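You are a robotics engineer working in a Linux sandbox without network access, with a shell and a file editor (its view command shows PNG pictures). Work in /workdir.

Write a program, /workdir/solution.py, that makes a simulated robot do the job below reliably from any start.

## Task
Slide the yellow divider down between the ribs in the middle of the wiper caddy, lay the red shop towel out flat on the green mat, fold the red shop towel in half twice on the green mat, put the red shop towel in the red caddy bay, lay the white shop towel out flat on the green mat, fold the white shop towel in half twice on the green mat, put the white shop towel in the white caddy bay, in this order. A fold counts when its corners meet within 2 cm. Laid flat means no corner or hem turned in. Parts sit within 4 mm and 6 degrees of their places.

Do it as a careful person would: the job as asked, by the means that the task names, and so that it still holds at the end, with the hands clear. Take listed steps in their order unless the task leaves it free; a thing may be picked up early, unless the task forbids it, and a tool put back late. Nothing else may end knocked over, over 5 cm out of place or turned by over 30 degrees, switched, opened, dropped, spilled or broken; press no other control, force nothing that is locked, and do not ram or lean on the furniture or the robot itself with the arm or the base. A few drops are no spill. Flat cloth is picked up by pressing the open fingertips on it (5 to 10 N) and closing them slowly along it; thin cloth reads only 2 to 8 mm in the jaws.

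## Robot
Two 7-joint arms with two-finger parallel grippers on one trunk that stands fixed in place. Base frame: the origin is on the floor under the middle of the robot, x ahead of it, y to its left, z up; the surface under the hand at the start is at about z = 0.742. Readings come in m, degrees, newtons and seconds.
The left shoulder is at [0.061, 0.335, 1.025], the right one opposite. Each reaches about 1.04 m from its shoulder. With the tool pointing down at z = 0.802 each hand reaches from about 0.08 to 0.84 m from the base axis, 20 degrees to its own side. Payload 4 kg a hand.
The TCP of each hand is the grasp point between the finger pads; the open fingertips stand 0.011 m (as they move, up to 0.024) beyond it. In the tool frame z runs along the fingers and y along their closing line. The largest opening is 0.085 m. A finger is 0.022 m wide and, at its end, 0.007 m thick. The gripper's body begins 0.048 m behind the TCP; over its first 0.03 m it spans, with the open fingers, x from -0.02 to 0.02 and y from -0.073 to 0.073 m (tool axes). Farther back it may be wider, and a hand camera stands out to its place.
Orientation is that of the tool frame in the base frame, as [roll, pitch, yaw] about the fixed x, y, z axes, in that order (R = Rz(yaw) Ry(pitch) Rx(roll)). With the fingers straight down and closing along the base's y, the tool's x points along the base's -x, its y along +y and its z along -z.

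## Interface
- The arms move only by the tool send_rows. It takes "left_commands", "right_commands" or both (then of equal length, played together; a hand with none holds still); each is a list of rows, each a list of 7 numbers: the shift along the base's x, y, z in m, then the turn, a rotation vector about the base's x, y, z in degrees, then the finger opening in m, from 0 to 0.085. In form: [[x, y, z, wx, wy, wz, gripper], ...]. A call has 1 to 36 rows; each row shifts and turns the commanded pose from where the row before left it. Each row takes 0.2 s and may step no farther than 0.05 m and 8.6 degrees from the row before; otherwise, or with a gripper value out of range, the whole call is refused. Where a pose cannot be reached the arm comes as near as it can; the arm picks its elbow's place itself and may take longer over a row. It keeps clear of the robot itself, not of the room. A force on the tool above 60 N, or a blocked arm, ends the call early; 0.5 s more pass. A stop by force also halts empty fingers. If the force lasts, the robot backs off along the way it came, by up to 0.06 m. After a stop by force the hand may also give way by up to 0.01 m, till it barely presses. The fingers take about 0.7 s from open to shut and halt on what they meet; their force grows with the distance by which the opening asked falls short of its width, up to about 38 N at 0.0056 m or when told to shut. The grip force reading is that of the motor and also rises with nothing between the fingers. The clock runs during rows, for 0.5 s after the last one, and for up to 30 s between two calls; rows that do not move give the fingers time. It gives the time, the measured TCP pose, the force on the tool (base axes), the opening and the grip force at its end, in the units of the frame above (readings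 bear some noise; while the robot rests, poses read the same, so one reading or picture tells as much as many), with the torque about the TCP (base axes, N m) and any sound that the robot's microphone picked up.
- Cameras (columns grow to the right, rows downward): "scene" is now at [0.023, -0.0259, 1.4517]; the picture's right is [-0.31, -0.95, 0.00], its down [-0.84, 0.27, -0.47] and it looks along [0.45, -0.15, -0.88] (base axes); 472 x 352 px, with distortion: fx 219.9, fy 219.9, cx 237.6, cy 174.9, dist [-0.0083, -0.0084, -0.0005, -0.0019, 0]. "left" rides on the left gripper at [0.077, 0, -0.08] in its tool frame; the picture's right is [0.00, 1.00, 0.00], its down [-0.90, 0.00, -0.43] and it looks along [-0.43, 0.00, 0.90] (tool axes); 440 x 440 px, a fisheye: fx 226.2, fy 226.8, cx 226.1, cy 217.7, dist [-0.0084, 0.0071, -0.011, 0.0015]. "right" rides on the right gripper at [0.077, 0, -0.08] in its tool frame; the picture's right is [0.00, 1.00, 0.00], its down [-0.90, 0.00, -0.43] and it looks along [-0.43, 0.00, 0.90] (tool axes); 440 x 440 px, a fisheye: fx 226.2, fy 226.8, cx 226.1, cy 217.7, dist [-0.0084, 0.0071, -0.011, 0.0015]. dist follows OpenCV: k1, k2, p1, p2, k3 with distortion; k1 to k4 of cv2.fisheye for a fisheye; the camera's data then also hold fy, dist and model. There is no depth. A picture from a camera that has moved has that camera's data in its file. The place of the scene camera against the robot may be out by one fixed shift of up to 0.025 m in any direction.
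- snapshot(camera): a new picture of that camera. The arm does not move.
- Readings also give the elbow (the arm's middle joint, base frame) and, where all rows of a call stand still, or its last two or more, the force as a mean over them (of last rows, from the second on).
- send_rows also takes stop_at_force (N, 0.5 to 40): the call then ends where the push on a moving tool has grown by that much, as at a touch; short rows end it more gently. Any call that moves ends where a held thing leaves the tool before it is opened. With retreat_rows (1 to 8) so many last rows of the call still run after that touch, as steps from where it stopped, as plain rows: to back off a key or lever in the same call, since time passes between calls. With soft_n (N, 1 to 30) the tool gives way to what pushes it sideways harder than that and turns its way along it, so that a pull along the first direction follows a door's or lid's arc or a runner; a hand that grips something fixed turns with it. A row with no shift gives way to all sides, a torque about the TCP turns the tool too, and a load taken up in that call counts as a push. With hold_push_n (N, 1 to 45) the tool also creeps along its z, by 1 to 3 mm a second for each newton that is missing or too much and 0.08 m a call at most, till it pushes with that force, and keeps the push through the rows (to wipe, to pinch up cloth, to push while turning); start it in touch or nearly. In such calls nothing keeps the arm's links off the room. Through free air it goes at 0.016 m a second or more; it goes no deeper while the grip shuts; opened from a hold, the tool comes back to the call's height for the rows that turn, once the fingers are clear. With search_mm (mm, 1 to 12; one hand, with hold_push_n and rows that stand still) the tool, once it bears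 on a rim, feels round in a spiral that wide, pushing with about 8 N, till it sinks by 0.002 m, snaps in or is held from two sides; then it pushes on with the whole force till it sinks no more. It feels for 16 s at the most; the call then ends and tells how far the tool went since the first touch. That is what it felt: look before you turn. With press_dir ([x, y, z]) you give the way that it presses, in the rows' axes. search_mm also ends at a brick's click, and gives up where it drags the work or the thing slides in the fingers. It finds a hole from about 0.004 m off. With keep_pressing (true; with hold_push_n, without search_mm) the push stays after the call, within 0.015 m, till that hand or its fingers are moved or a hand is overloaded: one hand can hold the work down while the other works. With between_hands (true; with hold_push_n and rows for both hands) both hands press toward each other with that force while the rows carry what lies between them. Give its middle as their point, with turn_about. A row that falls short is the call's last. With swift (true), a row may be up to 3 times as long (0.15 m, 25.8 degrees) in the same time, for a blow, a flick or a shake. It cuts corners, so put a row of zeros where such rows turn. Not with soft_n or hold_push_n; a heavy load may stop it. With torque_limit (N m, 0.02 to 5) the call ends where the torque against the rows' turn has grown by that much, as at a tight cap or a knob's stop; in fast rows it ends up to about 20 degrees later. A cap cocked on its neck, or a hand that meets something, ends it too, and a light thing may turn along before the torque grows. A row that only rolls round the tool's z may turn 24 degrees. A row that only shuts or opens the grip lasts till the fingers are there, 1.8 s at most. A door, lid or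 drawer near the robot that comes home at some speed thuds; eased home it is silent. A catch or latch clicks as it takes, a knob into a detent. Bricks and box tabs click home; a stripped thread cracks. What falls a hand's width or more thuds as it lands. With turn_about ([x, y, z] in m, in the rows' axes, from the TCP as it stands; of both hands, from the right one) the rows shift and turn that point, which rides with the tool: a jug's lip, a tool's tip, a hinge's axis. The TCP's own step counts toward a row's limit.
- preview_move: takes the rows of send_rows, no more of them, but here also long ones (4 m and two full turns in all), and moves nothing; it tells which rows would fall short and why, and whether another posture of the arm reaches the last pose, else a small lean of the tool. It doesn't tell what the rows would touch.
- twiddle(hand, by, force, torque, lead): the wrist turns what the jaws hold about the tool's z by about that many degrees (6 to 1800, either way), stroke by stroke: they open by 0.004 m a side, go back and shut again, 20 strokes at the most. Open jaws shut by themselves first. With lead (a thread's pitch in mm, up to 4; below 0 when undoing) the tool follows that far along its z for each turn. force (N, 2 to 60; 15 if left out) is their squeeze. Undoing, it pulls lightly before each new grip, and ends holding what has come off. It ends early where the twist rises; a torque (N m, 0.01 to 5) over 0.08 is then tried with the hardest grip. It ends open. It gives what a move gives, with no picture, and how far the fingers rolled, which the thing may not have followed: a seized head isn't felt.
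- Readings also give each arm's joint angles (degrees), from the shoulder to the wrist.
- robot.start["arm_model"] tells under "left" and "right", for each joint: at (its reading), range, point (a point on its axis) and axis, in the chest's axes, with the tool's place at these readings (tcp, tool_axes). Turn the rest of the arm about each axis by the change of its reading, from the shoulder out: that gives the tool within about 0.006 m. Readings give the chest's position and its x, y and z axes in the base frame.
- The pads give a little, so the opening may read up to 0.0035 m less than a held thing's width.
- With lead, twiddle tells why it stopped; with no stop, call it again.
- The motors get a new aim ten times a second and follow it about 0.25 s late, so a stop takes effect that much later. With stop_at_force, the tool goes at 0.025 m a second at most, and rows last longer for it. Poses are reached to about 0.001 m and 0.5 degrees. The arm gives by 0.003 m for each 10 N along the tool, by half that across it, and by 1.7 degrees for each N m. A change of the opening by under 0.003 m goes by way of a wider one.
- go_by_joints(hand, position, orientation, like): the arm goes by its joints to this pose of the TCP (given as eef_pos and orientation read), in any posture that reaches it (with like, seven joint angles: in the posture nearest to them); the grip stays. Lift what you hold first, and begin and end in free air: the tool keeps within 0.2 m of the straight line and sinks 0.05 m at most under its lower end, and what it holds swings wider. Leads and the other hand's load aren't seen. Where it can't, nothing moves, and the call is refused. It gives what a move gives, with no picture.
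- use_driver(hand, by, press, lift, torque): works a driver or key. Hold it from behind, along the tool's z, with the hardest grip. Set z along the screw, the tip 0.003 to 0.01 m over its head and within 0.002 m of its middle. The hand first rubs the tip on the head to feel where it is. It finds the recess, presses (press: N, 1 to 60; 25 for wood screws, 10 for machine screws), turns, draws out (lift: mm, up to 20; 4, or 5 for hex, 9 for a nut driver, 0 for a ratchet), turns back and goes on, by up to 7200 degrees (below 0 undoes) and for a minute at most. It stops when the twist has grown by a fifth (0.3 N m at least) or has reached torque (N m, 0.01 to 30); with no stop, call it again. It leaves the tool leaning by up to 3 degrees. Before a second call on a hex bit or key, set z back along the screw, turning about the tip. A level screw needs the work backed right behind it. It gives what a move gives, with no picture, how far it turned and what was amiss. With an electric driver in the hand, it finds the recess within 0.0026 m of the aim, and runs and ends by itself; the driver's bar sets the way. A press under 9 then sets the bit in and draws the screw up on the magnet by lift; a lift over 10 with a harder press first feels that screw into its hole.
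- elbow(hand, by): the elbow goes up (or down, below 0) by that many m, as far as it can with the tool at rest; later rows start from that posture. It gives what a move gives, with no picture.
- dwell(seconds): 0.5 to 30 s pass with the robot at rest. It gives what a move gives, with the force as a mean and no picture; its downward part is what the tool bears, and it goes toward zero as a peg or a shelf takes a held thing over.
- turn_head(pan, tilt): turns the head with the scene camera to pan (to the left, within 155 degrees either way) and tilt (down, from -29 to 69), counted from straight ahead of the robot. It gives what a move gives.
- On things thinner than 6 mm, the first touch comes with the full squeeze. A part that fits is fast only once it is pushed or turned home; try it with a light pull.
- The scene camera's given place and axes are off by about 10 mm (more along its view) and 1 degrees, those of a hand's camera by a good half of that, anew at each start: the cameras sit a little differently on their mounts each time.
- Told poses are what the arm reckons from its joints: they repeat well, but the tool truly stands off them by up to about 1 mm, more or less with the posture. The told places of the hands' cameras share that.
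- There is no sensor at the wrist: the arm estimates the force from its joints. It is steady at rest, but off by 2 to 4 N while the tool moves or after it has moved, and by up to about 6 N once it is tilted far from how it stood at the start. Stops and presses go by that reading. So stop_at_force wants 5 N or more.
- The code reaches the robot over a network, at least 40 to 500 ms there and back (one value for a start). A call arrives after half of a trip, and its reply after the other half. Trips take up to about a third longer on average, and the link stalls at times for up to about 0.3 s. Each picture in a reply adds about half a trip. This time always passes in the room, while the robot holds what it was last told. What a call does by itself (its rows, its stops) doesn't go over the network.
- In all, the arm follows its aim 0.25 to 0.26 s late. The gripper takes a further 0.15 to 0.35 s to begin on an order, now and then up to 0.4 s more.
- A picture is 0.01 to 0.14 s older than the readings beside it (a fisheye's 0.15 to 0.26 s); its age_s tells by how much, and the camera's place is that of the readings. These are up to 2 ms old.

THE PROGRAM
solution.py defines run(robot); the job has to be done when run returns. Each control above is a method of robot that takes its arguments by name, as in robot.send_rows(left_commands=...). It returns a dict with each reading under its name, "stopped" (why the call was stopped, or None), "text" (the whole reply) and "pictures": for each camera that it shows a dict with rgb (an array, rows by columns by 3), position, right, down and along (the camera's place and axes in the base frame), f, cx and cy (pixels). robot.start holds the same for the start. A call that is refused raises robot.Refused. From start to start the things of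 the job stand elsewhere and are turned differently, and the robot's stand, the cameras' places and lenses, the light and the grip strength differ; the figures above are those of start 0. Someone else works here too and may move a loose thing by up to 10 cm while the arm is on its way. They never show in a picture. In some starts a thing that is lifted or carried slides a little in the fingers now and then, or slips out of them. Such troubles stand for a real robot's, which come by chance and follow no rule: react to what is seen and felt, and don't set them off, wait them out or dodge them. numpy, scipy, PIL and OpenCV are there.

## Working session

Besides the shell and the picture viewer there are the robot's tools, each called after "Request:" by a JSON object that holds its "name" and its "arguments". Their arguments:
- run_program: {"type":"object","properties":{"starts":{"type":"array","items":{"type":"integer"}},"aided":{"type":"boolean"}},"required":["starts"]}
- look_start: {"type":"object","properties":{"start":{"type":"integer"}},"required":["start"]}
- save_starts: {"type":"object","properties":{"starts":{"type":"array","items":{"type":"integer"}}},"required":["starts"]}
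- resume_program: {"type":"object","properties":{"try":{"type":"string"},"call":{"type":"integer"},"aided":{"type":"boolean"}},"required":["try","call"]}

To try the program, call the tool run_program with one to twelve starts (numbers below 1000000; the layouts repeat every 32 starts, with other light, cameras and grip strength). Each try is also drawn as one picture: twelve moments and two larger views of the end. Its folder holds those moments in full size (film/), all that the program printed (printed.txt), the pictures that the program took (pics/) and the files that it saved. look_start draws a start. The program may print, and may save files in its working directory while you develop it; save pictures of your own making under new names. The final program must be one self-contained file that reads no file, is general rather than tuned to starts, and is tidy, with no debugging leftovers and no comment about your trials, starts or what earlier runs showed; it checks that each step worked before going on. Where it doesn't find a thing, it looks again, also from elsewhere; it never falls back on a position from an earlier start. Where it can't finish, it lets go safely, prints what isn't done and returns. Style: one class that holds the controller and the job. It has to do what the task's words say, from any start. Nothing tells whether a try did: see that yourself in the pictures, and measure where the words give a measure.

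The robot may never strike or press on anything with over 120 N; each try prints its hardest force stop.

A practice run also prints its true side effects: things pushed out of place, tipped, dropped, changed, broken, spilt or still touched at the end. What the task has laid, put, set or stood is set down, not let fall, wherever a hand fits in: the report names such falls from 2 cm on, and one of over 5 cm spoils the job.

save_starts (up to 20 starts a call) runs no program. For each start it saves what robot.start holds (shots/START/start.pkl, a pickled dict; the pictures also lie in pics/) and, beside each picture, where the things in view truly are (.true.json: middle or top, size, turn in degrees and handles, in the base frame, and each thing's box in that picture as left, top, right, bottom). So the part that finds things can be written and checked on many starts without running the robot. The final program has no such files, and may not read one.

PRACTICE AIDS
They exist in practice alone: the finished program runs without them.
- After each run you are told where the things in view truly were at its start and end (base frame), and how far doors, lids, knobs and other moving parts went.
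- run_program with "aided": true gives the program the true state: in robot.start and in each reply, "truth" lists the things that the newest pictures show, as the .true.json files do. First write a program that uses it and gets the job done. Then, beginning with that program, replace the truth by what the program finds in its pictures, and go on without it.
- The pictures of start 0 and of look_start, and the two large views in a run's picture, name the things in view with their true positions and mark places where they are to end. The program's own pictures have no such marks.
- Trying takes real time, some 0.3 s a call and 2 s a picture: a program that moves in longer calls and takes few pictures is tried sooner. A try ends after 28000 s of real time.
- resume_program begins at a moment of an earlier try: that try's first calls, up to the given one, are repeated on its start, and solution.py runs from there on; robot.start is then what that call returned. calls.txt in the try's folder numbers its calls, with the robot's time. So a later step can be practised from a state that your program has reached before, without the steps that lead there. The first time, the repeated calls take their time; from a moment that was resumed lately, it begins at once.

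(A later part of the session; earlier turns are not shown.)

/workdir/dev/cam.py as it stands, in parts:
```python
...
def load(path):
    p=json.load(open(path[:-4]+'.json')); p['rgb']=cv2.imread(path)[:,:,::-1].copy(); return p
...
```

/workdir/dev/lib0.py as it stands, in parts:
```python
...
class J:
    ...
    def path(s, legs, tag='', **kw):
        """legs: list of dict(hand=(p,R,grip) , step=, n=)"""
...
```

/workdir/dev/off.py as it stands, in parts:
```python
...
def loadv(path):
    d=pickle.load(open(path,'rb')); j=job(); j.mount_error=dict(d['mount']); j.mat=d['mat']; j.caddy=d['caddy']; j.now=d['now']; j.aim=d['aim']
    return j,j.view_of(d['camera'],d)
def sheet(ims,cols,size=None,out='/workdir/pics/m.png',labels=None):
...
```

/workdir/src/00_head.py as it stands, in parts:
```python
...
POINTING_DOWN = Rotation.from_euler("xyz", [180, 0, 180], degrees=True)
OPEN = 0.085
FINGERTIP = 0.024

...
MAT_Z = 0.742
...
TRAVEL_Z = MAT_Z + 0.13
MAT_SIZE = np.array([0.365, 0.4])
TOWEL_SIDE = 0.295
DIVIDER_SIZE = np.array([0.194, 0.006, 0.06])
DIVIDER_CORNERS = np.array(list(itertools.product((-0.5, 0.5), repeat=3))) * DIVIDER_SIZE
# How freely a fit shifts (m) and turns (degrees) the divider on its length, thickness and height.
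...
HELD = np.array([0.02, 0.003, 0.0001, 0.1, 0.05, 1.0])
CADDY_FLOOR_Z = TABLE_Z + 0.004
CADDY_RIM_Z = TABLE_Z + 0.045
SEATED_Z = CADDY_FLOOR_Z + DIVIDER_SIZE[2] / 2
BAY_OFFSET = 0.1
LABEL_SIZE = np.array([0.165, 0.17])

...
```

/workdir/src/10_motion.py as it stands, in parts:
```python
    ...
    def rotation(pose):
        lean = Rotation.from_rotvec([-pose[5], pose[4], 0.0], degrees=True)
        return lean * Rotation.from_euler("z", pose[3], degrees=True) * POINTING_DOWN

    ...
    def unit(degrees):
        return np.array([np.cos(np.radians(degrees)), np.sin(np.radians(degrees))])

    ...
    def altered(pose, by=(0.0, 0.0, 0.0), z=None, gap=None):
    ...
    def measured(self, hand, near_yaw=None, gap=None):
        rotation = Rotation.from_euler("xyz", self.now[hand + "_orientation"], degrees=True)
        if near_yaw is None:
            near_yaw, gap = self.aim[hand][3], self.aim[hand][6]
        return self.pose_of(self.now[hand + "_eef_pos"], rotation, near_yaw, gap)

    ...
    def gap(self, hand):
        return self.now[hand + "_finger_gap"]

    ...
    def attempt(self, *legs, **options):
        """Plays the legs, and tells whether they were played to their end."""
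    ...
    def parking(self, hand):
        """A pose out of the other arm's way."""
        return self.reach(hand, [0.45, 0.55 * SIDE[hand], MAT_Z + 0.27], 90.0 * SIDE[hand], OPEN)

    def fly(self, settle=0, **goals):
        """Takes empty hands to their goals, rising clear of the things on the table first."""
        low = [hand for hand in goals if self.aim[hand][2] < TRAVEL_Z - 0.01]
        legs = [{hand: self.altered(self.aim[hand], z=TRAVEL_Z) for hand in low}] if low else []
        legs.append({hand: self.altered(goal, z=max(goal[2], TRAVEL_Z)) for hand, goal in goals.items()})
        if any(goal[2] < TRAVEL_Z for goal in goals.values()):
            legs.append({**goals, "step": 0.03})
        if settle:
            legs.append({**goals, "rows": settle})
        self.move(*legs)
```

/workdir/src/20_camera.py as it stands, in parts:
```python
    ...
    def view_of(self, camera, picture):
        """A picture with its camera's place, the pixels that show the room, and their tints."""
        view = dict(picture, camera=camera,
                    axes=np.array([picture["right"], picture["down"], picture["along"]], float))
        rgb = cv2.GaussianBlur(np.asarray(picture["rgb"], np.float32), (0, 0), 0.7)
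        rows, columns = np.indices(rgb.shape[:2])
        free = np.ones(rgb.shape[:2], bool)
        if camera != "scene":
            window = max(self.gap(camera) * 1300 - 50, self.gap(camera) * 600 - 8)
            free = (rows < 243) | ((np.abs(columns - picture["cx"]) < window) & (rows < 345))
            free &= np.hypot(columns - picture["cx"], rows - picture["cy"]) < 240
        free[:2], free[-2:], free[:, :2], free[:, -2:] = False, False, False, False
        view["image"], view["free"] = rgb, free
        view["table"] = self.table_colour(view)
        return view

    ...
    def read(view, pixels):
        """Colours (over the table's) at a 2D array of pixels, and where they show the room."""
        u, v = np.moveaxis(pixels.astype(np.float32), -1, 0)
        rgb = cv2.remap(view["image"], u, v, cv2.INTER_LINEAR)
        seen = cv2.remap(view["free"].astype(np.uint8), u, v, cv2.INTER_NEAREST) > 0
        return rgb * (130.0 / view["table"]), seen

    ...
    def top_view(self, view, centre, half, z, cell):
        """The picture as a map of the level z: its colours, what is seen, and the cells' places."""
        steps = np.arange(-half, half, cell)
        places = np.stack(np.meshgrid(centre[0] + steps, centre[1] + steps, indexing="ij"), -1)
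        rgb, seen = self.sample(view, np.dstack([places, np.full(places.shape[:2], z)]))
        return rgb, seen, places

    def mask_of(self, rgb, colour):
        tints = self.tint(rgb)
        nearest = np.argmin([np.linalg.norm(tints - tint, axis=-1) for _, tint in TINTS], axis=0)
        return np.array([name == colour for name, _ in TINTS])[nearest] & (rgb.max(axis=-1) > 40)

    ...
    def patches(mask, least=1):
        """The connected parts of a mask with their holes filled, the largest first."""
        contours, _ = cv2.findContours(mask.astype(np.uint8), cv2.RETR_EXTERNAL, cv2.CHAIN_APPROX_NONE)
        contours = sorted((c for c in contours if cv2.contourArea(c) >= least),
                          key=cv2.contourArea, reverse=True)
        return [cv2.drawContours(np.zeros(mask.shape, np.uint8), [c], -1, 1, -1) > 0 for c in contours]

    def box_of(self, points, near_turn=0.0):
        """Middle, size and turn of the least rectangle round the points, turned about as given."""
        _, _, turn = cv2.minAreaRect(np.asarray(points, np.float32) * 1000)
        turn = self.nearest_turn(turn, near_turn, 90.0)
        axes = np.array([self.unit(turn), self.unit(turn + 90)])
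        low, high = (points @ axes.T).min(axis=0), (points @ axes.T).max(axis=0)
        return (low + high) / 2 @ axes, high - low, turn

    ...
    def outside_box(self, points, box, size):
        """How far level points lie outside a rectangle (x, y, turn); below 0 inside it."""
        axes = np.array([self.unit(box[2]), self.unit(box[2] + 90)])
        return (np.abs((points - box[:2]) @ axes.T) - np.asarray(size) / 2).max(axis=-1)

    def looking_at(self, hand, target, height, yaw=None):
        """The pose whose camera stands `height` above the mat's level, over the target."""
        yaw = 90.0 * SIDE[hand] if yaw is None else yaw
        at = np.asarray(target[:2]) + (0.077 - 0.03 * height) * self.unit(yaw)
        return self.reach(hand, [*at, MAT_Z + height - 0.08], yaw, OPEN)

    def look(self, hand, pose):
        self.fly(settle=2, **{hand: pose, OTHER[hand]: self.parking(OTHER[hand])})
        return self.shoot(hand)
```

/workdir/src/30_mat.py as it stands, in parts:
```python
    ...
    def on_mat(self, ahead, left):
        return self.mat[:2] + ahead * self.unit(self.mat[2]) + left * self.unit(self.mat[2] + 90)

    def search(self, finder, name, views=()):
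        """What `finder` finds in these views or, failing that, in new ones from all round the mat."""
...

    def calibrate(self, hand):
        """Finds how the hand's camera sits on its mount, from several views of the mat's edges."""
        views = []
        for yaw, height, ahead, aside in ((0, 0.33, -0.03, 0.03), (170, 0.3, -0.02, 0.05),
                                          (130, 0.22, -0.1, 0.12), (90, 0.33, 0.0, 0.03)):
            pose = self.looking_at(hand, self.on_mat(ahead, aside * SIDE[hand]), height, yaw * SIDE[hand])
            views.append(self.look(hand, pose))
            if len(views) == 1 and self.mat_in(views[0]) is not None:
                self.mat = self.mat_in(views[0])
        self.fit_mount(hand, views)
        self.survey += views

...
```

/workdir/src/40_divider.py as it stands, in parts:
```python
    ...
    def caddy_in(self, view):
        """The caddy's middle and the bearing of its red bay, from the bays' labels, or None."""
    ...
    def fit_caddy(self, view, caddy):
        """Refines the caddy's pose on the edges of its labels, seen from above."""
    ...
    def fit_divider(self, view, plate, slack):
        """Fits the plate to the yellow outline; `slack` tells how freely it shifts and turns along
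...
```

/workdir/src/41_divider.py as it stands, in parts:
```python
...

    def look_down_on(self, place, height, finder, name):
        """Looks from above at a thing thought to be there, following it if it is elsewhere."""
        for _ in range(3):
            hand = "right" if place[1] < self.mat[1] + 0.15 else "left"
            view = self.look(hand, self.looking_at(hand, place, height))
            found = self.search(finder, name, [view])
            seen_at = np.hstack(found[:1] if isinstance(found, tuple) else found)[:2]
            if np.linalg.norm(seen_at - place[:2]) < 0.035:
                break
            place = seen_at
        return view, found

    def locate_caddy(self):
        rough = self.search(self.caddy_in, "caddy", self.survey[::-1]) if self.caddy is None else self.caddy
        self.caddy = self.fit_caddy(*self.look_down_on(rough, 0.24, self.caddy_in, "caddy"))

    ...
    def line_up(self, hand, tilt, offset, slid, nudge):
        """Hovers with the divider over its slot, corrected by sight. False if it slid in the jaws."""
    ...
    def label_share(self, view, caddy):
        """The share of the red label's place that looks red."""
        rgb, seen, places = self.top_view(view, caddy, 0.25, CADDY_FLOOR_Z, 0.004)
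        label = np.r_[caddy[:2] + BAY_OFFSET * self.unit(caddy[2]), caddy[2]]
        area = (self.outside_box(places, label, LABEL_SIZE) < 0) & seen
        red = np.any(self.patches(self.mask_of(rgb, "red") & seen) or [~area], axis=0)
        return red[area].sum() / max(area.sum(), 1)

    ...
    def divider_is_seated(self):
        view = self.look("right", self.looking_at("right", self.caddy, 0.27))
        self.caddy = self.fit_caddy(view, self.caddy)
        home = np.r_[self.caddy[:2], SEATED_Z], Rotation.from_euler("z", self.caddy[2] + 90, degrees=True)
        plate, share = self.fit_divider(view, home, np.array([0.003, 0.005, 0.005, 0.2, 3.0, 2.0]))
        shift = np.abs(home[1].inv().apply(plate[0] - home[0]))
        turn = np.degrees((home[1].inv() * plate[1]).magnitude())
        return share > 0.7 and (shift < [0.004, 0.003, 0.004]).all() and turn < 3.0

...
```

```bash
cd /workdir; for s in 2 3 7 8 21; do echo "== $s"; tail -n 22 runs/011_start$s/log.txt | grep -v -e '^    ' -e '^  File' -e Traceback -e calibrate| cut -c1-260 | tail -n 8; done; for s in 0 11 22; do echo "== $s"; grep -e '>>' -e grip -e slide_in runs/011_start$s/log.txt | cut -c1-200; done
```

```text
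== 2
   >> held_plate(right, {..}, 54, 0.0000) = (([ 0.8503 -0.0383  0.8299], [  -0.      0.   -106.58]), -0.0010)
[29] t=48.0 line_up<wrapped | r14 [0.6228, -0.3758, 0.8629] F=[2.1, 1.8, -5.3] gap=5.9 g=40.3 j7=117
[30] t=49.1 line_up<wrapped | r3 [0.6227, -0.3761, 0.8549] F=[0.7, -0.8, -3.5] gap=5.9 g=40.8 j7=117
[31] shoot right line_up
   >> held_plate(right, {..}, 54, 0.0000) = (([ 0.6238 -0.3757  0.822 ], [ -0.     0.   -89.68]), -0.0004)
RuntimeError: the caddy's labels were not seen well

== 3
[1] t=2.7 fly<look | l13 [0.5783, 0.0779, 1.0195] F=[0.2, -0.4, 1.2] gap=85.3 g=0.0 j7=120 | r13 [0.4465, -0.4382, 1.03] F=[-0.8, -0.1, 1.1] gap=85.3 g=0.0 j7=125 !! left hand out of reach, approached as far as the arm can: row 8 (row 8: joint 1 at its end (1 
RuntimeError: a pose was out of reach

== 7
   >> held_plate(right, {..}, 54, 0.0000) = (([ 0.8642 -0.2147  0.8316], [  -0.     -0.   -112.55]), 0.0000)
[31] t=71.9 line_up<wrapped | r11 [0.6202, -0.4242, 0.864] F=[4.8, -0.1, -4.1] gap=6.1 g=26.0 j7=99
[32] t=73.5 line_up<wrapped | r3 [0.6209, -0.4244, 0.8559] F=[5.0, -0.8, 0.2] gap=6.1 g=25.5 j7=99
[33] shoot right line_up
   >> held_plate(right, {..}, 54, 0.0000) = (([ 0.6214 -0.4259  0.823 ], [ -0.     0.   -90.05]), 0.0015)
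RuntimeError: the caddy's labels were not seen well

== 8
   >> held_plate(right, {..}, 54, 0.0000) = (([ 0.8537 -0.2095  0.8293], [   0.      0.   -110.34]), -0.0004)
[29] t=51.8 line_up<wrapped | r14 [0.6195, -0.5255, 0.8626] F=[0.5, 0.4, 1.0] gap=6.1 g=24.9 j7=112
[30] t=53.1 line_up<wrapped | r3 [0.62, -0.5248, 0.8544] F=[1.0, 0.2, -0.2] gap=6.1 g=25.0 j7=112
[31] shoot right line_up
   >> held_plate(right, {..}, 54, 0.0000) = (([ 0.6201 -0.524   0.8215], [  0.     0.   -90.02]), -0.0008)
RuntimeError: the caddy's labels were not seen well

== 21
[22] shoot left pick_divider
[23] t=47.2 pick_divider<insert_divider | l2 [0.8369, -0.1279, 0.8349] F=[-1.0, 2.4, 0.2] gap=45.2 g=0.1 j7=68
[24] t=49.2 pick_divider<insert_divider | l6 [0.8378, -0.1279, 0.8077] F=[-0.7, 2.9, -0.2] gap=45.2 g=0.0 j7=70
[25] t=51.1 pick_divider<insert_divider | l2 [0.8386, -0.1283, 0.8071] F=[-0.2, 2.2, -0.6] gap=14.4 g=0.0 j7=70
[26] t=52.9 grip<pick_divider | l3 [0.8386, -0.1284, 0.8071] F=[-0.3, 2.1, -0.7] gap=6.0 g=36.6 j7=70
[27] t=55.3 pick_divider<insert_divider | l5 [0.8378, -0.1284, 0.8632] F=[-0.8, 1.8, -1.5] gap=0.0 g=27.8 j7=66 !! stopped in row 5 (left hand): the held thing left the tool; the commanded pose is now the measured one
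RuntimeError: stopped in row 5 (left hand): the held thing left the tool; the commanded pose is now the measured one

== 0
   >> fit_caddy({..}, [ 0.5211 -0.4753  0.    ]) = [ 0.5204 -0.4743  0.2351]
   >> locate_divider() = ([ 0.7091 -0.2076  0.774 ], [ 0.    0.02 95.99])
   >> choose_hold(([ 0.7091 -0.2076  0.774 ], [ 0.    0.02 95.99])) = (right, -84.0105, 0, 0.0000)
[26] t=43.8 grip<pick_divider | r3 [0.7099, -0.2061, 0.7953] F=[0.9, 0.9, -0.3] gap=5.9 g=36.3 j7=72
   >> held_plate(right, {..}, 0, 0.0000) = (([ 0.7107 -0.2075  0.831 ], [ -0.44  -0.01 -83.98]), 0.0008)
   >> held_plate(right, {..}, 0, 0.0000) = (([ 0.5219 -0.473   0.8225], [ -0.08   0.01 -89.08]), 0.0003)
   >> fit_caddy({..}, [ 0.5204 -0.4743  0.2351]) = [ 0.5204 -0.4741  0.1345]
   >> line_up(right, 0, 0.0000, 0.0008, 0.0000) = True
[33] t=54.5 slide_in<wrapped | r11 [0.5191, -0.4734, 0.8235] F=[1.0, 0.7, -0.7] gap=5.9 g=36.4 j7=82
[34] shoot right slide_in
   >> held_plate(right, {..}, 0, 0.0000) = (([ 0.5203 -0.474   0.8025], [ -0.     0.01 -89.87]), 0.0006)
[35] t=57.4 slide_in<wrapped | r9 [0.5198, -0.4736, 0.7951] F=[-1.1, 0.0, 5.3] gap=5.9 g=36.9 j7=80
   >> slide_in(right, 0, 0.0000, 0.0008) = True
   >> fit_caddy({..}, [ 0.5204 -0.4741  0.1345]) = [ 0.5204 -0.4743  0.1506]
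   >> divider_is_seated() = True
== 11
   >> fit_caddy({..}, [ 0.6199 -0.4256  0.    ]) = [ 0.6196 -0.4249  0.0531]
   >> locate_divider() = ([ 0.8656 -0.1519  0.774 ], [  0.68   0.   123.58])
   >> choose_hold(([ 0.8656 -0.1519  0.774 ], [  0.68   0.   123.58])) = (left, 123.5804, 54, 0.0500)
[26] t=53.5 grip<pick_divider | l3 [0.8367, -0.1106, 0.8067] F=[-0.3, -1.5, -1.4] gap=6.1 g=34.1 j7=70
   >> held_plate(left, {..}, 54, 0.0500) = (([ 0.8632 -0.1547  0.8302], [  0.09   0.   123.94]), -0.0015)
   >> held_plate(left, {..}, 54, 0.0500) = (([ 0.6173 -0.4259  0.8222], [ 0.19  0.   90.11]), -0.0024)
   >> fit_caddy({..}, [ 0.6196 -0.4249  0.0531]) = [ 0.6179 -0.4262  0.33  ]
   >> line_up(left, 54, 0.0500, -0.0015, 0.0000) = True
[33] t=65.8 slide_in<wrapped | l11 [0.6198, -0.3738, 0.8353] F=[1.8, -0.2, 1.0] gap=6.1 g=32.8 j7=72
[34] shoot left slide_in
   >> held_plate(left, {..}, 54, 0.0500) = (([ 0.6173 -0.427   0.8024], [ 0.08  0.   90.24]), -0.0032)
[35] t=68.2 slide_in<wrapped | l4 [0.6196, -0.3741, 0.8626] F=[1.5, -1.0, -1.5] gap=6.1 g=33.6 j7=69
   >> slide_in(left, 54, 0.0500, -0.0015) = False
   >> held_plate(left, {..}, 54, 0.0500) = (([ 0.6153 -0.4276  0.8222], [ 0.14  0.   90.09]), -0.0030)
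   >> fit_caddy({..}, [ 0.6179 -0.4262  0.33  ]) = [ 0.6178 -0.4262  0.1921]
   >> held_plate(left, {..}, 54, 0.0500) = (([ 0.618  -0.4265  0.8222], [ 0.18  0.   90.6 ]), -0.0025)
   >> fit_caddy({..}, [ 0.6178 -0.4262  0.1921]) = [ 0.6178 -0.4261  0.2549]
   >> line_up(left, 54, 0.0500, -0.0015, 0.0000) = True
[42] t=77.9 slide_in<wrapped | l11 [0.6199, -0.3732, 0.8349] F=[3.2, -0.2, 0.1] gap=6.1 g=33.8 j7=71
[43] shoot left slide_in
   >> held_plate(left, {..}, 54, 0.0500) = (([ 0.6173 -0.4257  0.802 ], [ 0.11  0.   90.28]), -0.0025)
[44] t=81.3 slide_in<wrapped | l9 [0.6204, -0.3733, 0.8064] F=[0.2, -1.0, 4.6] gap=6.1 g=33.8 j7=73
   >> slide_in(left, 54, 0.0500, -0.0015) = True
   >> fit_caddy({..}, [ 0.6178 -0.4261  0.2549]) = [ 0.6195 -0.4246  0.0565]
   >> divider_is_seated() = False
== 22
   >> fit_caddy({..}, [ 0.5199 -0.377   0.    ]) = [ 0.52   -0.3756 -0.046 ]
   >> locate_divider() = ([ 0.761  -0.1431  0.7741], [ -0.4    0.04 103.59])
   >> choose_hold(([ 0.761  -0.1431  0.7741], [ -0.4    0.04 103.59])) = (left, 103.5882, 40, 0.0000)
[26] t=51.0 grip<pick_divider | l3 [0.7609, -0.1451, 0.8028] F=[-0.7, -0.1, 0.5] gap=6.1 g=27.8 j7=59
   >> held_plate(left, {..}, 40, 0.0000) = (([ 0.7599 -0.1462  0.8289], [ -0.     0.   103.72]), -0.0005)
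   >> held_plate(left, {..}, 40, 0.0000) = (([ 0.5195 -0.3765  0.8211], [ 0.    0.   90.21]), -0.0008)
   >> fit_caddy({..}, [ 0.52   -0.3756 -0.046 ]) = [ 0.5194 -0.3777  0.1644]
   >> line_up(left, 40, 0.0000, -0.0005, 0.0000) = True
[33] t=63.0 slide_in<wrapped | l11 [0.519, -0.3769, 0.8313] F=[-0.5, -1.4, -0.2] gap=6.1 g=27.8 j7=46
[34] shoot left slide_in
   >> held_plate(left, {..}, 40, 0.0000) = (([ 0.5191 -0.3778  0.8015], [ 0.    0.   90.16]), -0.0009)
[35] t=66.3 slide_in<wrapped | l9 [0.5191, -0.3775, 0.8029] F=[-2.1, 1.0, 3.5] gap=6.1 g=27.3 j7=47
   >> slide_in(left, 40, 0.0000, -0.0005) = True
   >> fit_caddy({..}, [ 0.5194 -0.3777  0.1644]) = [ 0.5198 -0.3758 -0.0396]
   >> divider_is_seated() = True
```

```bash
cd /workdir && cat runs/011_start3/log.txt | head -3 | cut -c1-900; python3 -c "
import pickle; d=pickle.load(open('shots/3/start.pkl','rb')); print(d['left_joint angles'],d['right_joint angles']); print(d['arm_model']['left'])" | cut -c1-1500; cat > /tmp/a.py <<'E'
import sys; sys.path.insert(0,'/workdir/dev')
from off import *
ims=[];lab=[]
for s in (2,7,8):
    f=sorted(glob.glob(f'/workdir/runs/011_start{s}/v*line_up.pkl'))[-1]
    j,v=loadv(f); ims.append(v['rgb']); lab.append(f[-34:-4]); print(j.caddy,j.caddy_in(v),j.label_share(v,j.caddy),v['table'])
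f=sorted(glob.glob(f'/workdir/runs/011_start11/v*.pkl'))[-1]
j,v=loadv(f); ims.append(v['rgb']); lab.append(f[-34:-4])
j.caddy=j.fit_caddy(v,j.caddy)
home = np.r_[j.caddy[:2], SEATED_Z], Rotation.from_euler("z", j.caddy[2] + 90, degrees=True)
plate, share = j.fit_divider(v, home, np.array([0.003, 0.005, 0.005, 0.2, 3.0, 2.0])); print(plate[0]-home[0],plate[1].as_euler('xyz',degrees=True),share)
sheet(ims,4,400,labels=lab)
E
python3 /tmp/a.py
```

```text
[1] t=2.7 fly<look | l13 [0.5783, 0.0779, 1.0195] F=[0.2, -0.4, 1.2] gap=85.3 g=0.0 j7=120 | r13 [0.4465, -0.4382, 1.03] F=[-0.8, -0.1, 1.1] gap=85.3 g=0.0 j7=125 !! left hand out of reach, approached as far as the arm can: row 8 (row 8: joint 1 at its end (1 is at the shoulder); short by 0.019 m and 0.0 degrees)
Traceback (most recent call last):
  File "solution.py", line 801, in run
[135.5, -44.4, 79.6, 87.3, 44.2, 99.2, 128.8] [-0.4, 19.8, -39.2, 81.3, 12.4, 83.3, 141.3]
{'at': [135.52, -44.43, 79.56, 87.27, 44.24, 99.21, 128.82], 'range': [[-175.0, 175.0], [-126.0, 126.0], [-175.0, 175.0], [2.0, 145.0], [-175.0, 175.0], [-117.0, 117.0], [-175.0, 175.0]], 'point': [[0.06, 0.33, -0.1284], [0.0638, 0.3262, 0.0], [0.1733, 0.4248, 0.1502], [0.2744, 0.5257, 0.3048], [0.3996, 0.3633, 0.3427], [0.4651, 0.2818, 0.3598], [0.4651, 0.2816, 0.1923]], 'axis': [[0.0, 0.0, -1.0], [0.7007, -0.7135, 0.0], [0.4995, 0.4905, 0.7141], [0.6281, 0.3627, -0.6885], [0.6198, -0.7681, 0.1607], [0.7782, 0.628, 0.0003], [0.0006, -0.0004, -1.0]], 'slides': [False, False, False, False, False, False, False], 'tcp': [0.4651, 0.2816, 0.0503], 'tool_axes': [[-1.0, -0.0014, -0.0006], [-0.0014, 1.0, -0.0004], [0.0006, -0.0004, -1.0]]}
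[ 0.6227 -0.3753  0.1947] None 1.0 [189.2588 159.4438 120.369 ]
[ 0.6209 -0.4235  0.1459] None 1.0 [179.723  147.2855 113.3733]
[ 0.6201 -0.5249  0.0979] None 1.0 [196.8331 162.5078 127.2909]
[0.0002 0.0015 0.0001] [-0.0039  4.0447 89.9453] 0.8591800356506238
```

View /workdir/pics/m.png

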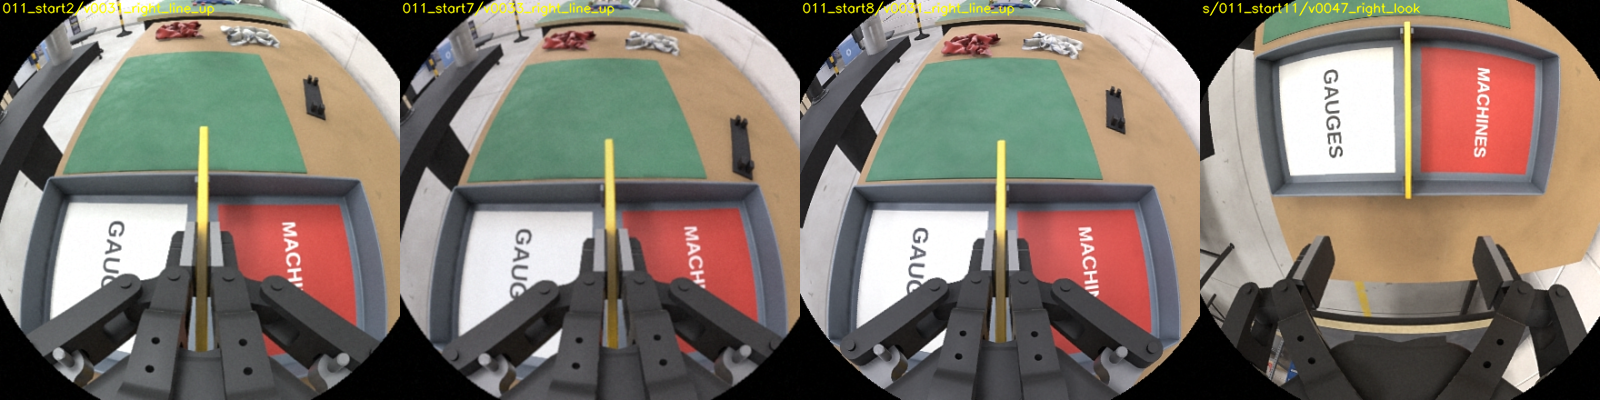

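```bash
cd /workdir && python3 - <<'E'
import pickle,glob
for s in range(32):
    d=pickle.load(open(f'shots/{s}/start.pkl','rb')); l,r=d['left_joint angles'],d['right_joint angles']
    if min(l[1],r[1])<12 or max(abs(l[0]),abs(r[0]))>70: print(s,l,r)
for s in (0,2,7,8,11,21,22):
    fs=sorted(glob.glob(f'runs/011_start{s}/v*.pkl'))
    a=pickle.load(open(fs[3],'rb'))['now']; b=pickle.load(open(fs[7],'rb'))['now']
    print(s,'parkR',a['right_joint angles'],'parkL',b['left_joint angles'],'lookL',a['left_joint angles'],'lookR',b['right_joint angles'])
E
```

```text
1 [-2.6, 11.2, -28.2, 88.8, 5.3, 81.3, 154.0] [-15.1, 28.6, -50.7, 77.8, 21.8, 83.6, 145.6]
2 [0.7, 9.9, -22.6, 90.5, 3.9, 80.3, 156.2] [6.7, 21.5, -32.4, 83.2, 11.6, 78.5, 140.4]
3 [135.5, -44.4, 79.6, 87.3, 44.2, 99.2, 128.8] [-0.4, 19.8, -39.2, 81.3, 12.4, 83.3, 141.3]
6 [135.4, -45.3, 80.3, 89.5, 44.8, 97.2, 128.1] [-18.7, 23.6, 28.4, 73.8, -11.0, 85.3, -134.2]
0 parkR [-61.7, 29.0, -50.7, 85.8, 22.6, 76.1, 99.2] parkL [-23.2, 20.3, 9.1, 87.9, -3.4, 71.9, 122.7] lookL [39.1, 37.7, -4.1, 62.6, 2.7, 79.6, 47.1] lookR [-16.4, 25.2, -42.8, 91.9, 18.0, 70.0, 59.9]
2 parkR [-31.7, 20.9, -3.0, 86.9, 1.3, 72.3, 118.6] parkL [-26.7, 20.6, 4.1, 87.6, -1.7, 71.7, 120.9] lookL [26.3, 41.9, -3.6, 54.8, 2.4, 83.1, 60.6] lookR [17.1, 35.0, -6.5, 67.8, 3.9, 77.2, 66.6]
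7 parkR [-65.0, 31.4, -57.7, 86.0, 26.8, 77.5, 95.0] parkL [-41.3, 21.7, -16.9, 86.9, 6.5, 72.1, 113.5] lookL [23.3, 46.5, -21.1, 48.7, 15.3, 86.9, 51.0] lookR [-8.0, 42.5, -48.8, 67.2, 30.6, 82.7, 53.4]
8 parkR [-58.2, 26.7, -43.7, 86.3, 18.7, 74.5, 102.6] parkL [-40.0, 21.8, -15.3, 86.8, 6.1, 72.2, 114.1] lookL [34.1, 55.8, -18.9, 28.8, 15.9, 92.9, 46.8] lookR [-16.3, 37.5, -39.0, 71.4, 23.1, 78.8, 68.7]
11 parkR [-37.9, 21.5, -12.0, 86.8, 4.5, 72.3, 115.3] parkL [-38.0, 21.5, -12.3, 86.9, 4.9, 72.1, 115.0] lookL [25.4, 47.1, -17.0, 46.7, 12.3, 87.7, 52.3] lookR [6.7, 34.2, -15.7, 70.3, 8.9, 76.5, 68.1]
21 parkR [-55.0, 25.5, -38.5, 86.2, 16.3, 74.2, 104.7] parkL [-43.7, 22.2, -20.4, 87.0, 8.1, 72.2, 112.1] lookL [24.0, 48.1, -21.9, 45.7, 16.2, 88.6, 50.3] lookR [-2.9, 39.2, -35.3, 66.8, 21.6, 80.3, 60.0]
22 parkR [-47.7, 23.1, -26.6, 86.7, 10.6, 72.7, 109.8] parkL [-54.5, 25.2, -37.5, 86.3, 15.6, 73.8, 105.1] lookL [10.6, 34.4, -40.3, 77.5, 22.3, 76.1, 38.6] lookR [7.6, 26.2, -26.6, 85.9, 12.1, 70.8, 54.1]
```

```bash
cd /workdir && cat dev/e5.py | cut -c1-220; grep -n -A14 "def pinch" dev/lib0.py dev/e4.py | cut -c1-200 | head -50
```

```text
def tilt(R, pitch):
    return Rot.from_euler('y', -pitch, degrees=True) * R

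LO, RO = down(270), down(-270)

def look(j, m, name):
    j.move('look', left=([m[0] + 0.0, m[1] - 0.02, 0.97], LO, 0.085), right=([m[0] - 0.05, m[1] - 0.30, 1.0], RO, 0.085))
    j.snap('left'); return j.tw(name)

def both(pl, pr, Rl=None, Rr=None, g=None, **kw):
    return dict(left=(pl, Rl, g), right=(pr, Rr, g), **kw)

def run(robot):
    j = J(robot)
    k = which(robot)
    name, pitch, pitch2 = {0: ('red', 35, 35), 1: ('red', 0, 0), 5: ('red', 50, 50), 9: ('white', 35, 35), 13: ('white', 0, 0), 17: ('white', 50, 50)}[k]
    print('variant', name, pitch, pitch2)
    T = {t['name']: t for t in robot.start['truth']}
    m = np.array(T['green mat']['top']); ctr = np.array(T[name + ' shop towel']['centre'])
    j.path([dict(left=([ctr[0], ctr[1], 0.95], down(y)), right=([m[0] - 0.05, m[1] - 0.36, 1.0], down(-y))) for y in (90, 180, 270)], 'turn')
    pinch(j, dict(left=(ctr, LO)), gap=0.06)
    j.path([dict(left=(np.r_[ctr[:2], 0.785],), step=0.02), dict(left=([ctr[0] - 0.03 * (name == 'white'), m[1] + 0.2, 0.785],), step=0.04), dict(left=([m[0] - 0.02, m[1] - 0.02, 0.785],), step=0.04), dict(left=([m[0] - 
            dict(left=(None, None, 0.06), n=4), dict(left=([m[0] - 0.02, m[1] - 0.02, 0.86],))], 'drag')
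    c = look(j, m, name)
    # first pass: far corners, laid away
    far = sorted(sorted(c, key=lambda p: -p[0])[:2], key=lambda p: -p[1])
    pinch(j, dict(left=(far[0] + [-0.014, -0.008, 0], LO), right=(far[1] + [-0.014, 0.008, 0], RO)), gap=0.045)
    w = 0.125; x0 = m[0] - 0.19; x1 = m[0] + 0.11
    P = lambda x, z: ([x, m[1] + w, z], [x, m[1] - w, z])
    j.path([both(*P(m[0], 0.90), step=0.03), both(*P(x0, 1.09), step=0.04), both(None, None, n=2)], 'lift')
    j.verbose = True; j.move('wait', left=(None,), right=(None,), n=2); j.verbose = False
    j.path([both(*P(x0 + 0.05, 1.0), step=0.03), both(*P(x1 - 0.08, 0.80), step=0.03), both(*P(x1, 0.770), step=0.02), both(None, None, g=0.04, n=4), both(*P(x1, 0.85), step=0.03)], 'lay')
    c = look(j, m, name)
    # second pass: near corners, laid toward
    near = sorted(sorted(c, key=lambda p: p[0])[:2], key=lambda p: -p[1])
    pinch(j, dict(left=(near[0] + [0.014, -0.014, 0], LO), right=(near[1] + [0.014, 0.014, 0], RO)), gap=0.045)
    w = 0.128; x0 = m[0] + 0.16; x1 = m[0] - 0.14
    j.path([both(*P(m[0] - 0.05, 0.93), step=0.04), both(*P(x0, 1.09), tilt(LO, 25), tilt(RO, 25), step=0.04), both(None, None, n=2)], 'lift')
    j.verbose = True; j.move('wait', left=(None,), right=(None,), n=2); j.verbose = False
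    def zend(p): return 0.742 + 0.028 * np.cos(np.radians(p)) + 0.012 * np.sin(np.radians(p))
    def xend(x, p): return x - 0.022 * np.sin(np.radians(p))
    j.path([both(*P(x0 - 0.05, 1.0), step=0.03), both(*P(x1 + 0.08, 0.80), tilt(LO, pitch), tilt(RO, pitch), step=0.03), both(*P(xend(x1, pitch), zend(pitch)), step=0.02),
            both(*P(xend(x1, pitch), zend(pitch) + 0.006), g=0.02, n=3), both(*P(xend(x1, pitch) - 0.04, zend(pitch) + 0.008), step=0.015), both(*P(x1 - 0.05, 0.85), step=0.03)], 'lay')
    c = look(j, m, name)
    # fold 1
    far = sorted(sorted(c, key=lambda p: -p[0])[:2], key=lambda p: -p[1])
    near = sorted(sorted(c, key=lambda p: p[0])[:2], key=lambda p: -p[1])
    a = [far[0] + [-0.014, -0.014, 0], far[1] + [-0.014, 0.014, 0]]
    b = [near[0] + [0.016, -0.014, 0], near[1] + [0.016, 0.014, 0]]
    pinch(j, dict(left=(a[0], LO), right=(a[1], RO)), gap=0.045)
    legs = []
    for s in np.linspace(0, 1, 13)[1:]:
        u = (1 - np.cos(np.pi * s)) / 2; pp = pitch * s
        q = [np.r_[xend(a[i][0] + (b[i][0] - a[i][0]) * u, pp), a[i][1] + (b[i][1] - a[i][1]) * u, zend(pp) + 0.004 + 0.10 * np.sin(np.pi * s)] for i in (0, 1)]
        legs.append(both(*q, tilt(LO, pp), tilt(RO, pp), step=0.03))
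    j.path(legs, 'fold')
    j.snap('left', 'right'); j.tw(name)
    j.path([both(q[0] + [0, 0, 0.004], q[1] + [0, 0, 0.004], g=0.02, n=3), both(q[0] + [-0.04, 0, 0.006], q[1] + [-0.04, 0, 0.006], step=0.015), both(q[0] + [-0.05, 0, 0.08], q[1] + [-0.05, 0, 0.08], step=0.03)], 'releas
    c = look(j, m, name)
    # fold 2: left end over to the right, one hand
    Lc = sorted(c, key=lambda p: -p[1])
    yl = (Lc[0][1] + Lc[1][1]) / 2; yr = (Lc[2][1] + Lc[3][1]) / 2
    xl = (Lc[0][0] + Lc[1][0]) / 2 + 0.072; xr = (Lc[2][0] + Lc[3][0]) / 2 + 0.072
    j.move('turn', left=([xl, yl, 0.9], down(180)))
    a = np.array([xl, yl - 0.020]); b = np.array([xr, yr + 0.018])
    pinch(j, dict(left=(a, down(180))), gap=0.055)
    legs = []
    for s in np.linspace(0, 1, 13)[1:]:
        u = (1 - np.cos(np.pi * s)) / 2; pp = -pitch2 * s * 0
        q = np.r_[a + (b - a) * u, zend(pp) + 0.008 + 0.10 * np.sin(np.pi * s)]
        legs.append(dict(left=(q,), step=0.03))
    j.path(legs[:6], 'fold'); j.snap('left', 'scene'); j.tw(name)
    j.path(legs[6:], 'fold'); j.snap('left'); j.tw(name)
    j.path([dict(left=(q + [0, 0, 0.004], None, 0.02), n=3), dict(left=(q + [0, -0.04, 0.006],), step=0.015), dict(left=(q + [0, -0.04, 0.08],), step=0.03)], 'release')
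    c = look(j, m, name)
dev/lib0.py:79:def pinch(j, goals, gap=0.04, push=7):
dev/lib0.py-80-    j.move('above', **{h: (np.r_[p[:2], 0.82], R, gap) for h, (p, R) in goals.items()})
dev/lib0.py-81-    j.move('down', **{h: (np.r_[p[:2], 0.769],) for h, (p, R) in goals.items()}, step=0.025)
dev/lib0.py-82-    j.verbose = True
dev/lib0.py-83-    j.path([{**{h: (None,) for h in goals}, 'n': 2}, {**{h: (None, None, 0.0) for h in goals}, 'n': 6, 'ramp': True}], 'close', hold_push_n=push)
dev/lib0.py-84-    j.verbose = False
```

```bash
cd /workdir && python3 - <<'E'
s=open('src/00_head.py').read()
s=s.replace("OPEN = 0.085\n","PARKED_JOINTS = [-30.0, 21.0, 0.0, 87.0, 0.0, 72.0, 120.0]\nOPEN = 0.085\n")
s=s.replace("BAY_OFFSET = 0.1\n","CADDY_SIZE = np.array([0.4, 0.204])\nBAY_OFFSET = 0.1\n")
s=s.replace("TOWEL_SIDE = 0.295\n","TOWEL_SIDE = 0.295\nTOUCH_Z = MAT_Z + FINGERTIP + 0.003\n")
open('src/00_head.py','w').write(s)

s=open('src/10_motion.py').read()
a=s.index('    def fly(')
s=s[:a]+'''    def unwind(self, hand):
        """Parks the hand by way of its joints, which brings the arm into its roomiest posture."""
        pose = self.parking(hand)
        orientation = self.rotation(pose).as_euler("xyz", degrees=True)
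        try:
            self.now = self.robot.go_by_joints(hand=hand, position=pose[:3].tolist(),
                                               orientation=orientation.tolist(), like=PARKED_JOINTS)
        except self.robot.Refused:
            return
        self.aim[hand] = self.measured(hand, pose[3], self.aim[hand][6])

    def fly(self, settle=0, **goals):
        """Takes empty hands to their goals, rising clear of the things on the table first."""
        for last in (False, True):
            low = [hand for hand in goals if self.aim[hand][2] < TRAVEL_Z - 0.01]
            legs = [{hand: self.altered(self.aim[hand], z=TRAVEL_Z) for hand in low}] if low else []
            legs.append({hand: self.altered(goal, z=max(goal[2], TRAVEL_Z)) for hand, goal in goals.items()})
            if any(goal[2] < TRAVEL_Z for goal in goals.values()):
                legs.append({**goals, "step": 0.03})
            if settle:
                legs.append({**goals, "rows": settle})
            if self.attempt(*legs):
                return
            if last or self.now["stopped"]:
                raise RuntimeError(self.now["stopped"] or "a pose was out of reach")
            self.attempt({hand: self.altered(self.aim[hand], z=max(self.aim[hand][2], TRAVEL_Z + 0.08))
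                          for hand in goals})
            for hand in goals:
                self.unwind(hand)

'''
open('src/10_motion.py','w').write(s)

s=open('src/20_camera.py').read()
a=s.index('            window = max('); b=s.index('            free &= np.hypot')
s=s[:a]+'''            aside, gap = np.abs(columns - picture["cx"]), self.gap(camera)
            free = (rows < 243) | ((aside < max(1300 * gap - 50, 600 * gap - 8)) & (rows < 345))
            free |= (aside > 48 + 950 * gap) & (rows < 285)
'''+s[b:]
open('src/20_camera.py','w').write(s)

s=open('src/41_divider.py').read()
a=s.index('    def look_down_on'); b=s.index('    def locate_caddy')
s=s[:a]+s[b:]
s=s.replace('''        view = self.look("right", self.looking_at("right", self.caddy, 0.27))
''','''        view = self.look("right", self.looking_at("right", self.caddy[:2] - [0.07, 0.0], 0.28))
''').replace("np.array([0.003, 0.005, 0.005, 0.2, 3.0, 2.0]))","SEATED)").replace("(shift < [0.004, 0.003, 0.004]).all()","shift.max() < 0.005")
open('src/41_divider.py','w').write(s)
s=open('src/00_head.py').read()
s=s.replace("CADDY_FLOOR_Z =","SEATED = np.array([0.003, 0.0005, 0.02, 0.1, 3.0, 0.1])\nCADDY_FLOOR_Z =")
open('src/00_head.py','w').write(s)
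s=open('src/30_mat.py').read()
s=s.replace('''    def calibrate''','''    def look_down_on(self, place, height, finder, name):
        """Looks from above at a thing thought to be there, and follows it if it is elsewhere."""
        for _ in range(3):
            hand = "right" if place[1] < self.mat[1] + 0.15 else "left"
            view = self.look(hand, self.looking_at(hand, place, height))
            found = self.search(finder, name, [view])
            seen_at = np.atleast_2d(found[0] if isinstance(found, tuple) else found)[:, :2].mean(axis=0)
            if np.linalg.norm(seen_at - place[:2]) < 0.17 * height:
                break
            place = seen_at
        return view, found

    def calibrate''')
open('src/30_mat.py','w').write(s)
E
cat > src/50_towel.py <<'E'

    # ------------------------------------------------------------------ seeing the towels

    def towel_in(self, view, colour):
        """The outline of the towel that lies on the table or the mat, or None."""
        cell = 0.002
        rgb, seen, places = self.top_view(view, self.on_mat(0.1, 0.15), 0.55, MAT_Z + 0.002, cell)
        bare = (self.mask_of(rgb, "table") | self.mask_of(rgb, "green")) & seen
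        room = seen & ((places - self.mat[:2]) @ self.unit(self.mat[2]) > -MAT_SIZE[0] / 2 - 0.012)
        if self.caddy is not None:
            room &= self.outside_box(places, self.caddy, CADDY_SIZE) > 0.008
        cloth = (self.mask_of(rgb, colour) & room).astype(np.uint8)
        cloth = cv2.morphologyEx(cloth, cv2.MORPH_CLOSE, np.ones((3, 3)))
        cloth = cv2.morphologyEx(cloth, cv2.MORPH_OPEN, np.ones((2, 2)), anchor=(0, 0))
        for patch in self.patches(cloth, 0.008 / cell ** 2):
            rim = (cv2.dilate(patch.astype(np.uint8), np.ones((9, 9))) > 0) & ~patch
            if bare[rim].mean() > 0.45 and cloth[patch].mean() > 0.75 and patch.sum() * cell ** 2 < 0.11:
                contour = cv2.findContours(patch.astype(np.uint8), cv2.RETR_EXTERNAL, cv2.CHAIN_APPROX_NONE)[0][0]
                return places[contour[:, 0, 1], contour[:, 0, 0]]
        return None

    def locate_towel(self, colour, place=None):
        """The towel's outline, seen from above."""
        def finder(view):
            return self.towel_in(view, colour)

        if place is None:
            place = self.search(finder, colour + " towel", self.survey[::-1]).mean(axis=0)
        return self.look_down_on(place, 0.38, finder, colour + " towel")[1]

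    @staticmethod
    def area_of(outline):
        return cv2.contourArea(np.float32(outline * 1000)) * 1e-6

    @staticmethod
    def depth_in(outline, point):
        """How far a point lies inside an outline."""
        return cv2.pointPolygonTest(np.float32(outline * 1000), (1000 * float(point[0]), 1000 * float(point[1])), True) / 1000

    def corners_of(self, outline):
        """The largest quadrilateral in the outline's hull: far left, near left, near right, far right."""
        hull = outline[cv2.convexHull(np.float32(outline * 1000), returnPoints=False)[:, 0]]
        spans = hull[None] - hull[:, None]
        areas = spans[:, :, None, 0] * spans[:, None, :, 1] - spans[:, :, None, 1] * spans[:, None, :, 0]
        first, third = np.unravel_index(np.argmax(np.ptp(areas, axis=2)), areas.shape[:2])
        corners = hull[[first, np.argmin(areas[first, third]), third, np.argmax(areas[first, third])]]
        return max((np.roll(corners, -k, axis=0) for k in range(4)),
                   key=lambda c: (c[0] + c[1] - c[2] - c[3])[1] + (c[0] + c[3] - c[1] - c[2])[0])

    def flatness(self, outline):
        """The towel's shortest side, its share of a whole square, and its bluntest corner's lack."""
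        corners = self.corners_of(outline)
        sides = np.linalg.norm(corners - np.roll(corners, 1, axis=0), axis=1)
        middle, size, turn = self.box_of(outline)
        square = middle + np.array([[1, 1], [-1, 1], [-1, -1], [1, -1]]) * size / 2 @ [self.unit(turn), self.unit(turn + 90)]
        return sides, self.area_of(outline) / TOWEL_SIDE ** 2, np.array([-self.depth_in(outline, point) for point in square])
E
cat > /tmp/a.py <<'E'
import sys; sys.path.insert(0,'/workdir/dev')
from off import *
import time
ims=[]
for s in (0,7,8,11,21,22):
    fs=sorted(glob.glob(f'/workdir/runs/011_start{s}/v*.pkl'))
    j,_=loadv(fs[10]); out=[]
    for f in fs[:8]:
        _,v=loadv(f); row=''
        for c in ('red','white'):
            t=time.time(); o=j.towel_in(v,c)
            row+=' -' if o is None else ' %.0f'%(1000*np.linalg.norm(o.mean(0)-v['truth'][c+' shop towel']['centre'][:2]))
        out.append(row)
    print(s,'|'.join(out),round(time.time()-t,2))
E
python3 /tmp/a.py
```

```text
0  11 15| 11 38| 22 48| 11 -| 8 8| 7 -| - -| - - 0.1
7  29 7| 11 -| 40 -| 19 -| 21 8| 26 -| - -| - - 0.11
8  - 545| 2 55| 8 -| 15 -| 6 8| 6 -| - -| - - 0.14
11  13 6| 9 56| - -| 23 -| 23 6| 16 -| - -| - - 0.11
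21  23 9| 18 -| 29 -| 16 -| 14 11| 33 -| - -| - - 0.12
22  4 10| 5 -| 34 -| 8 -| 27 9| 30 -| - -| - - 0.12
```

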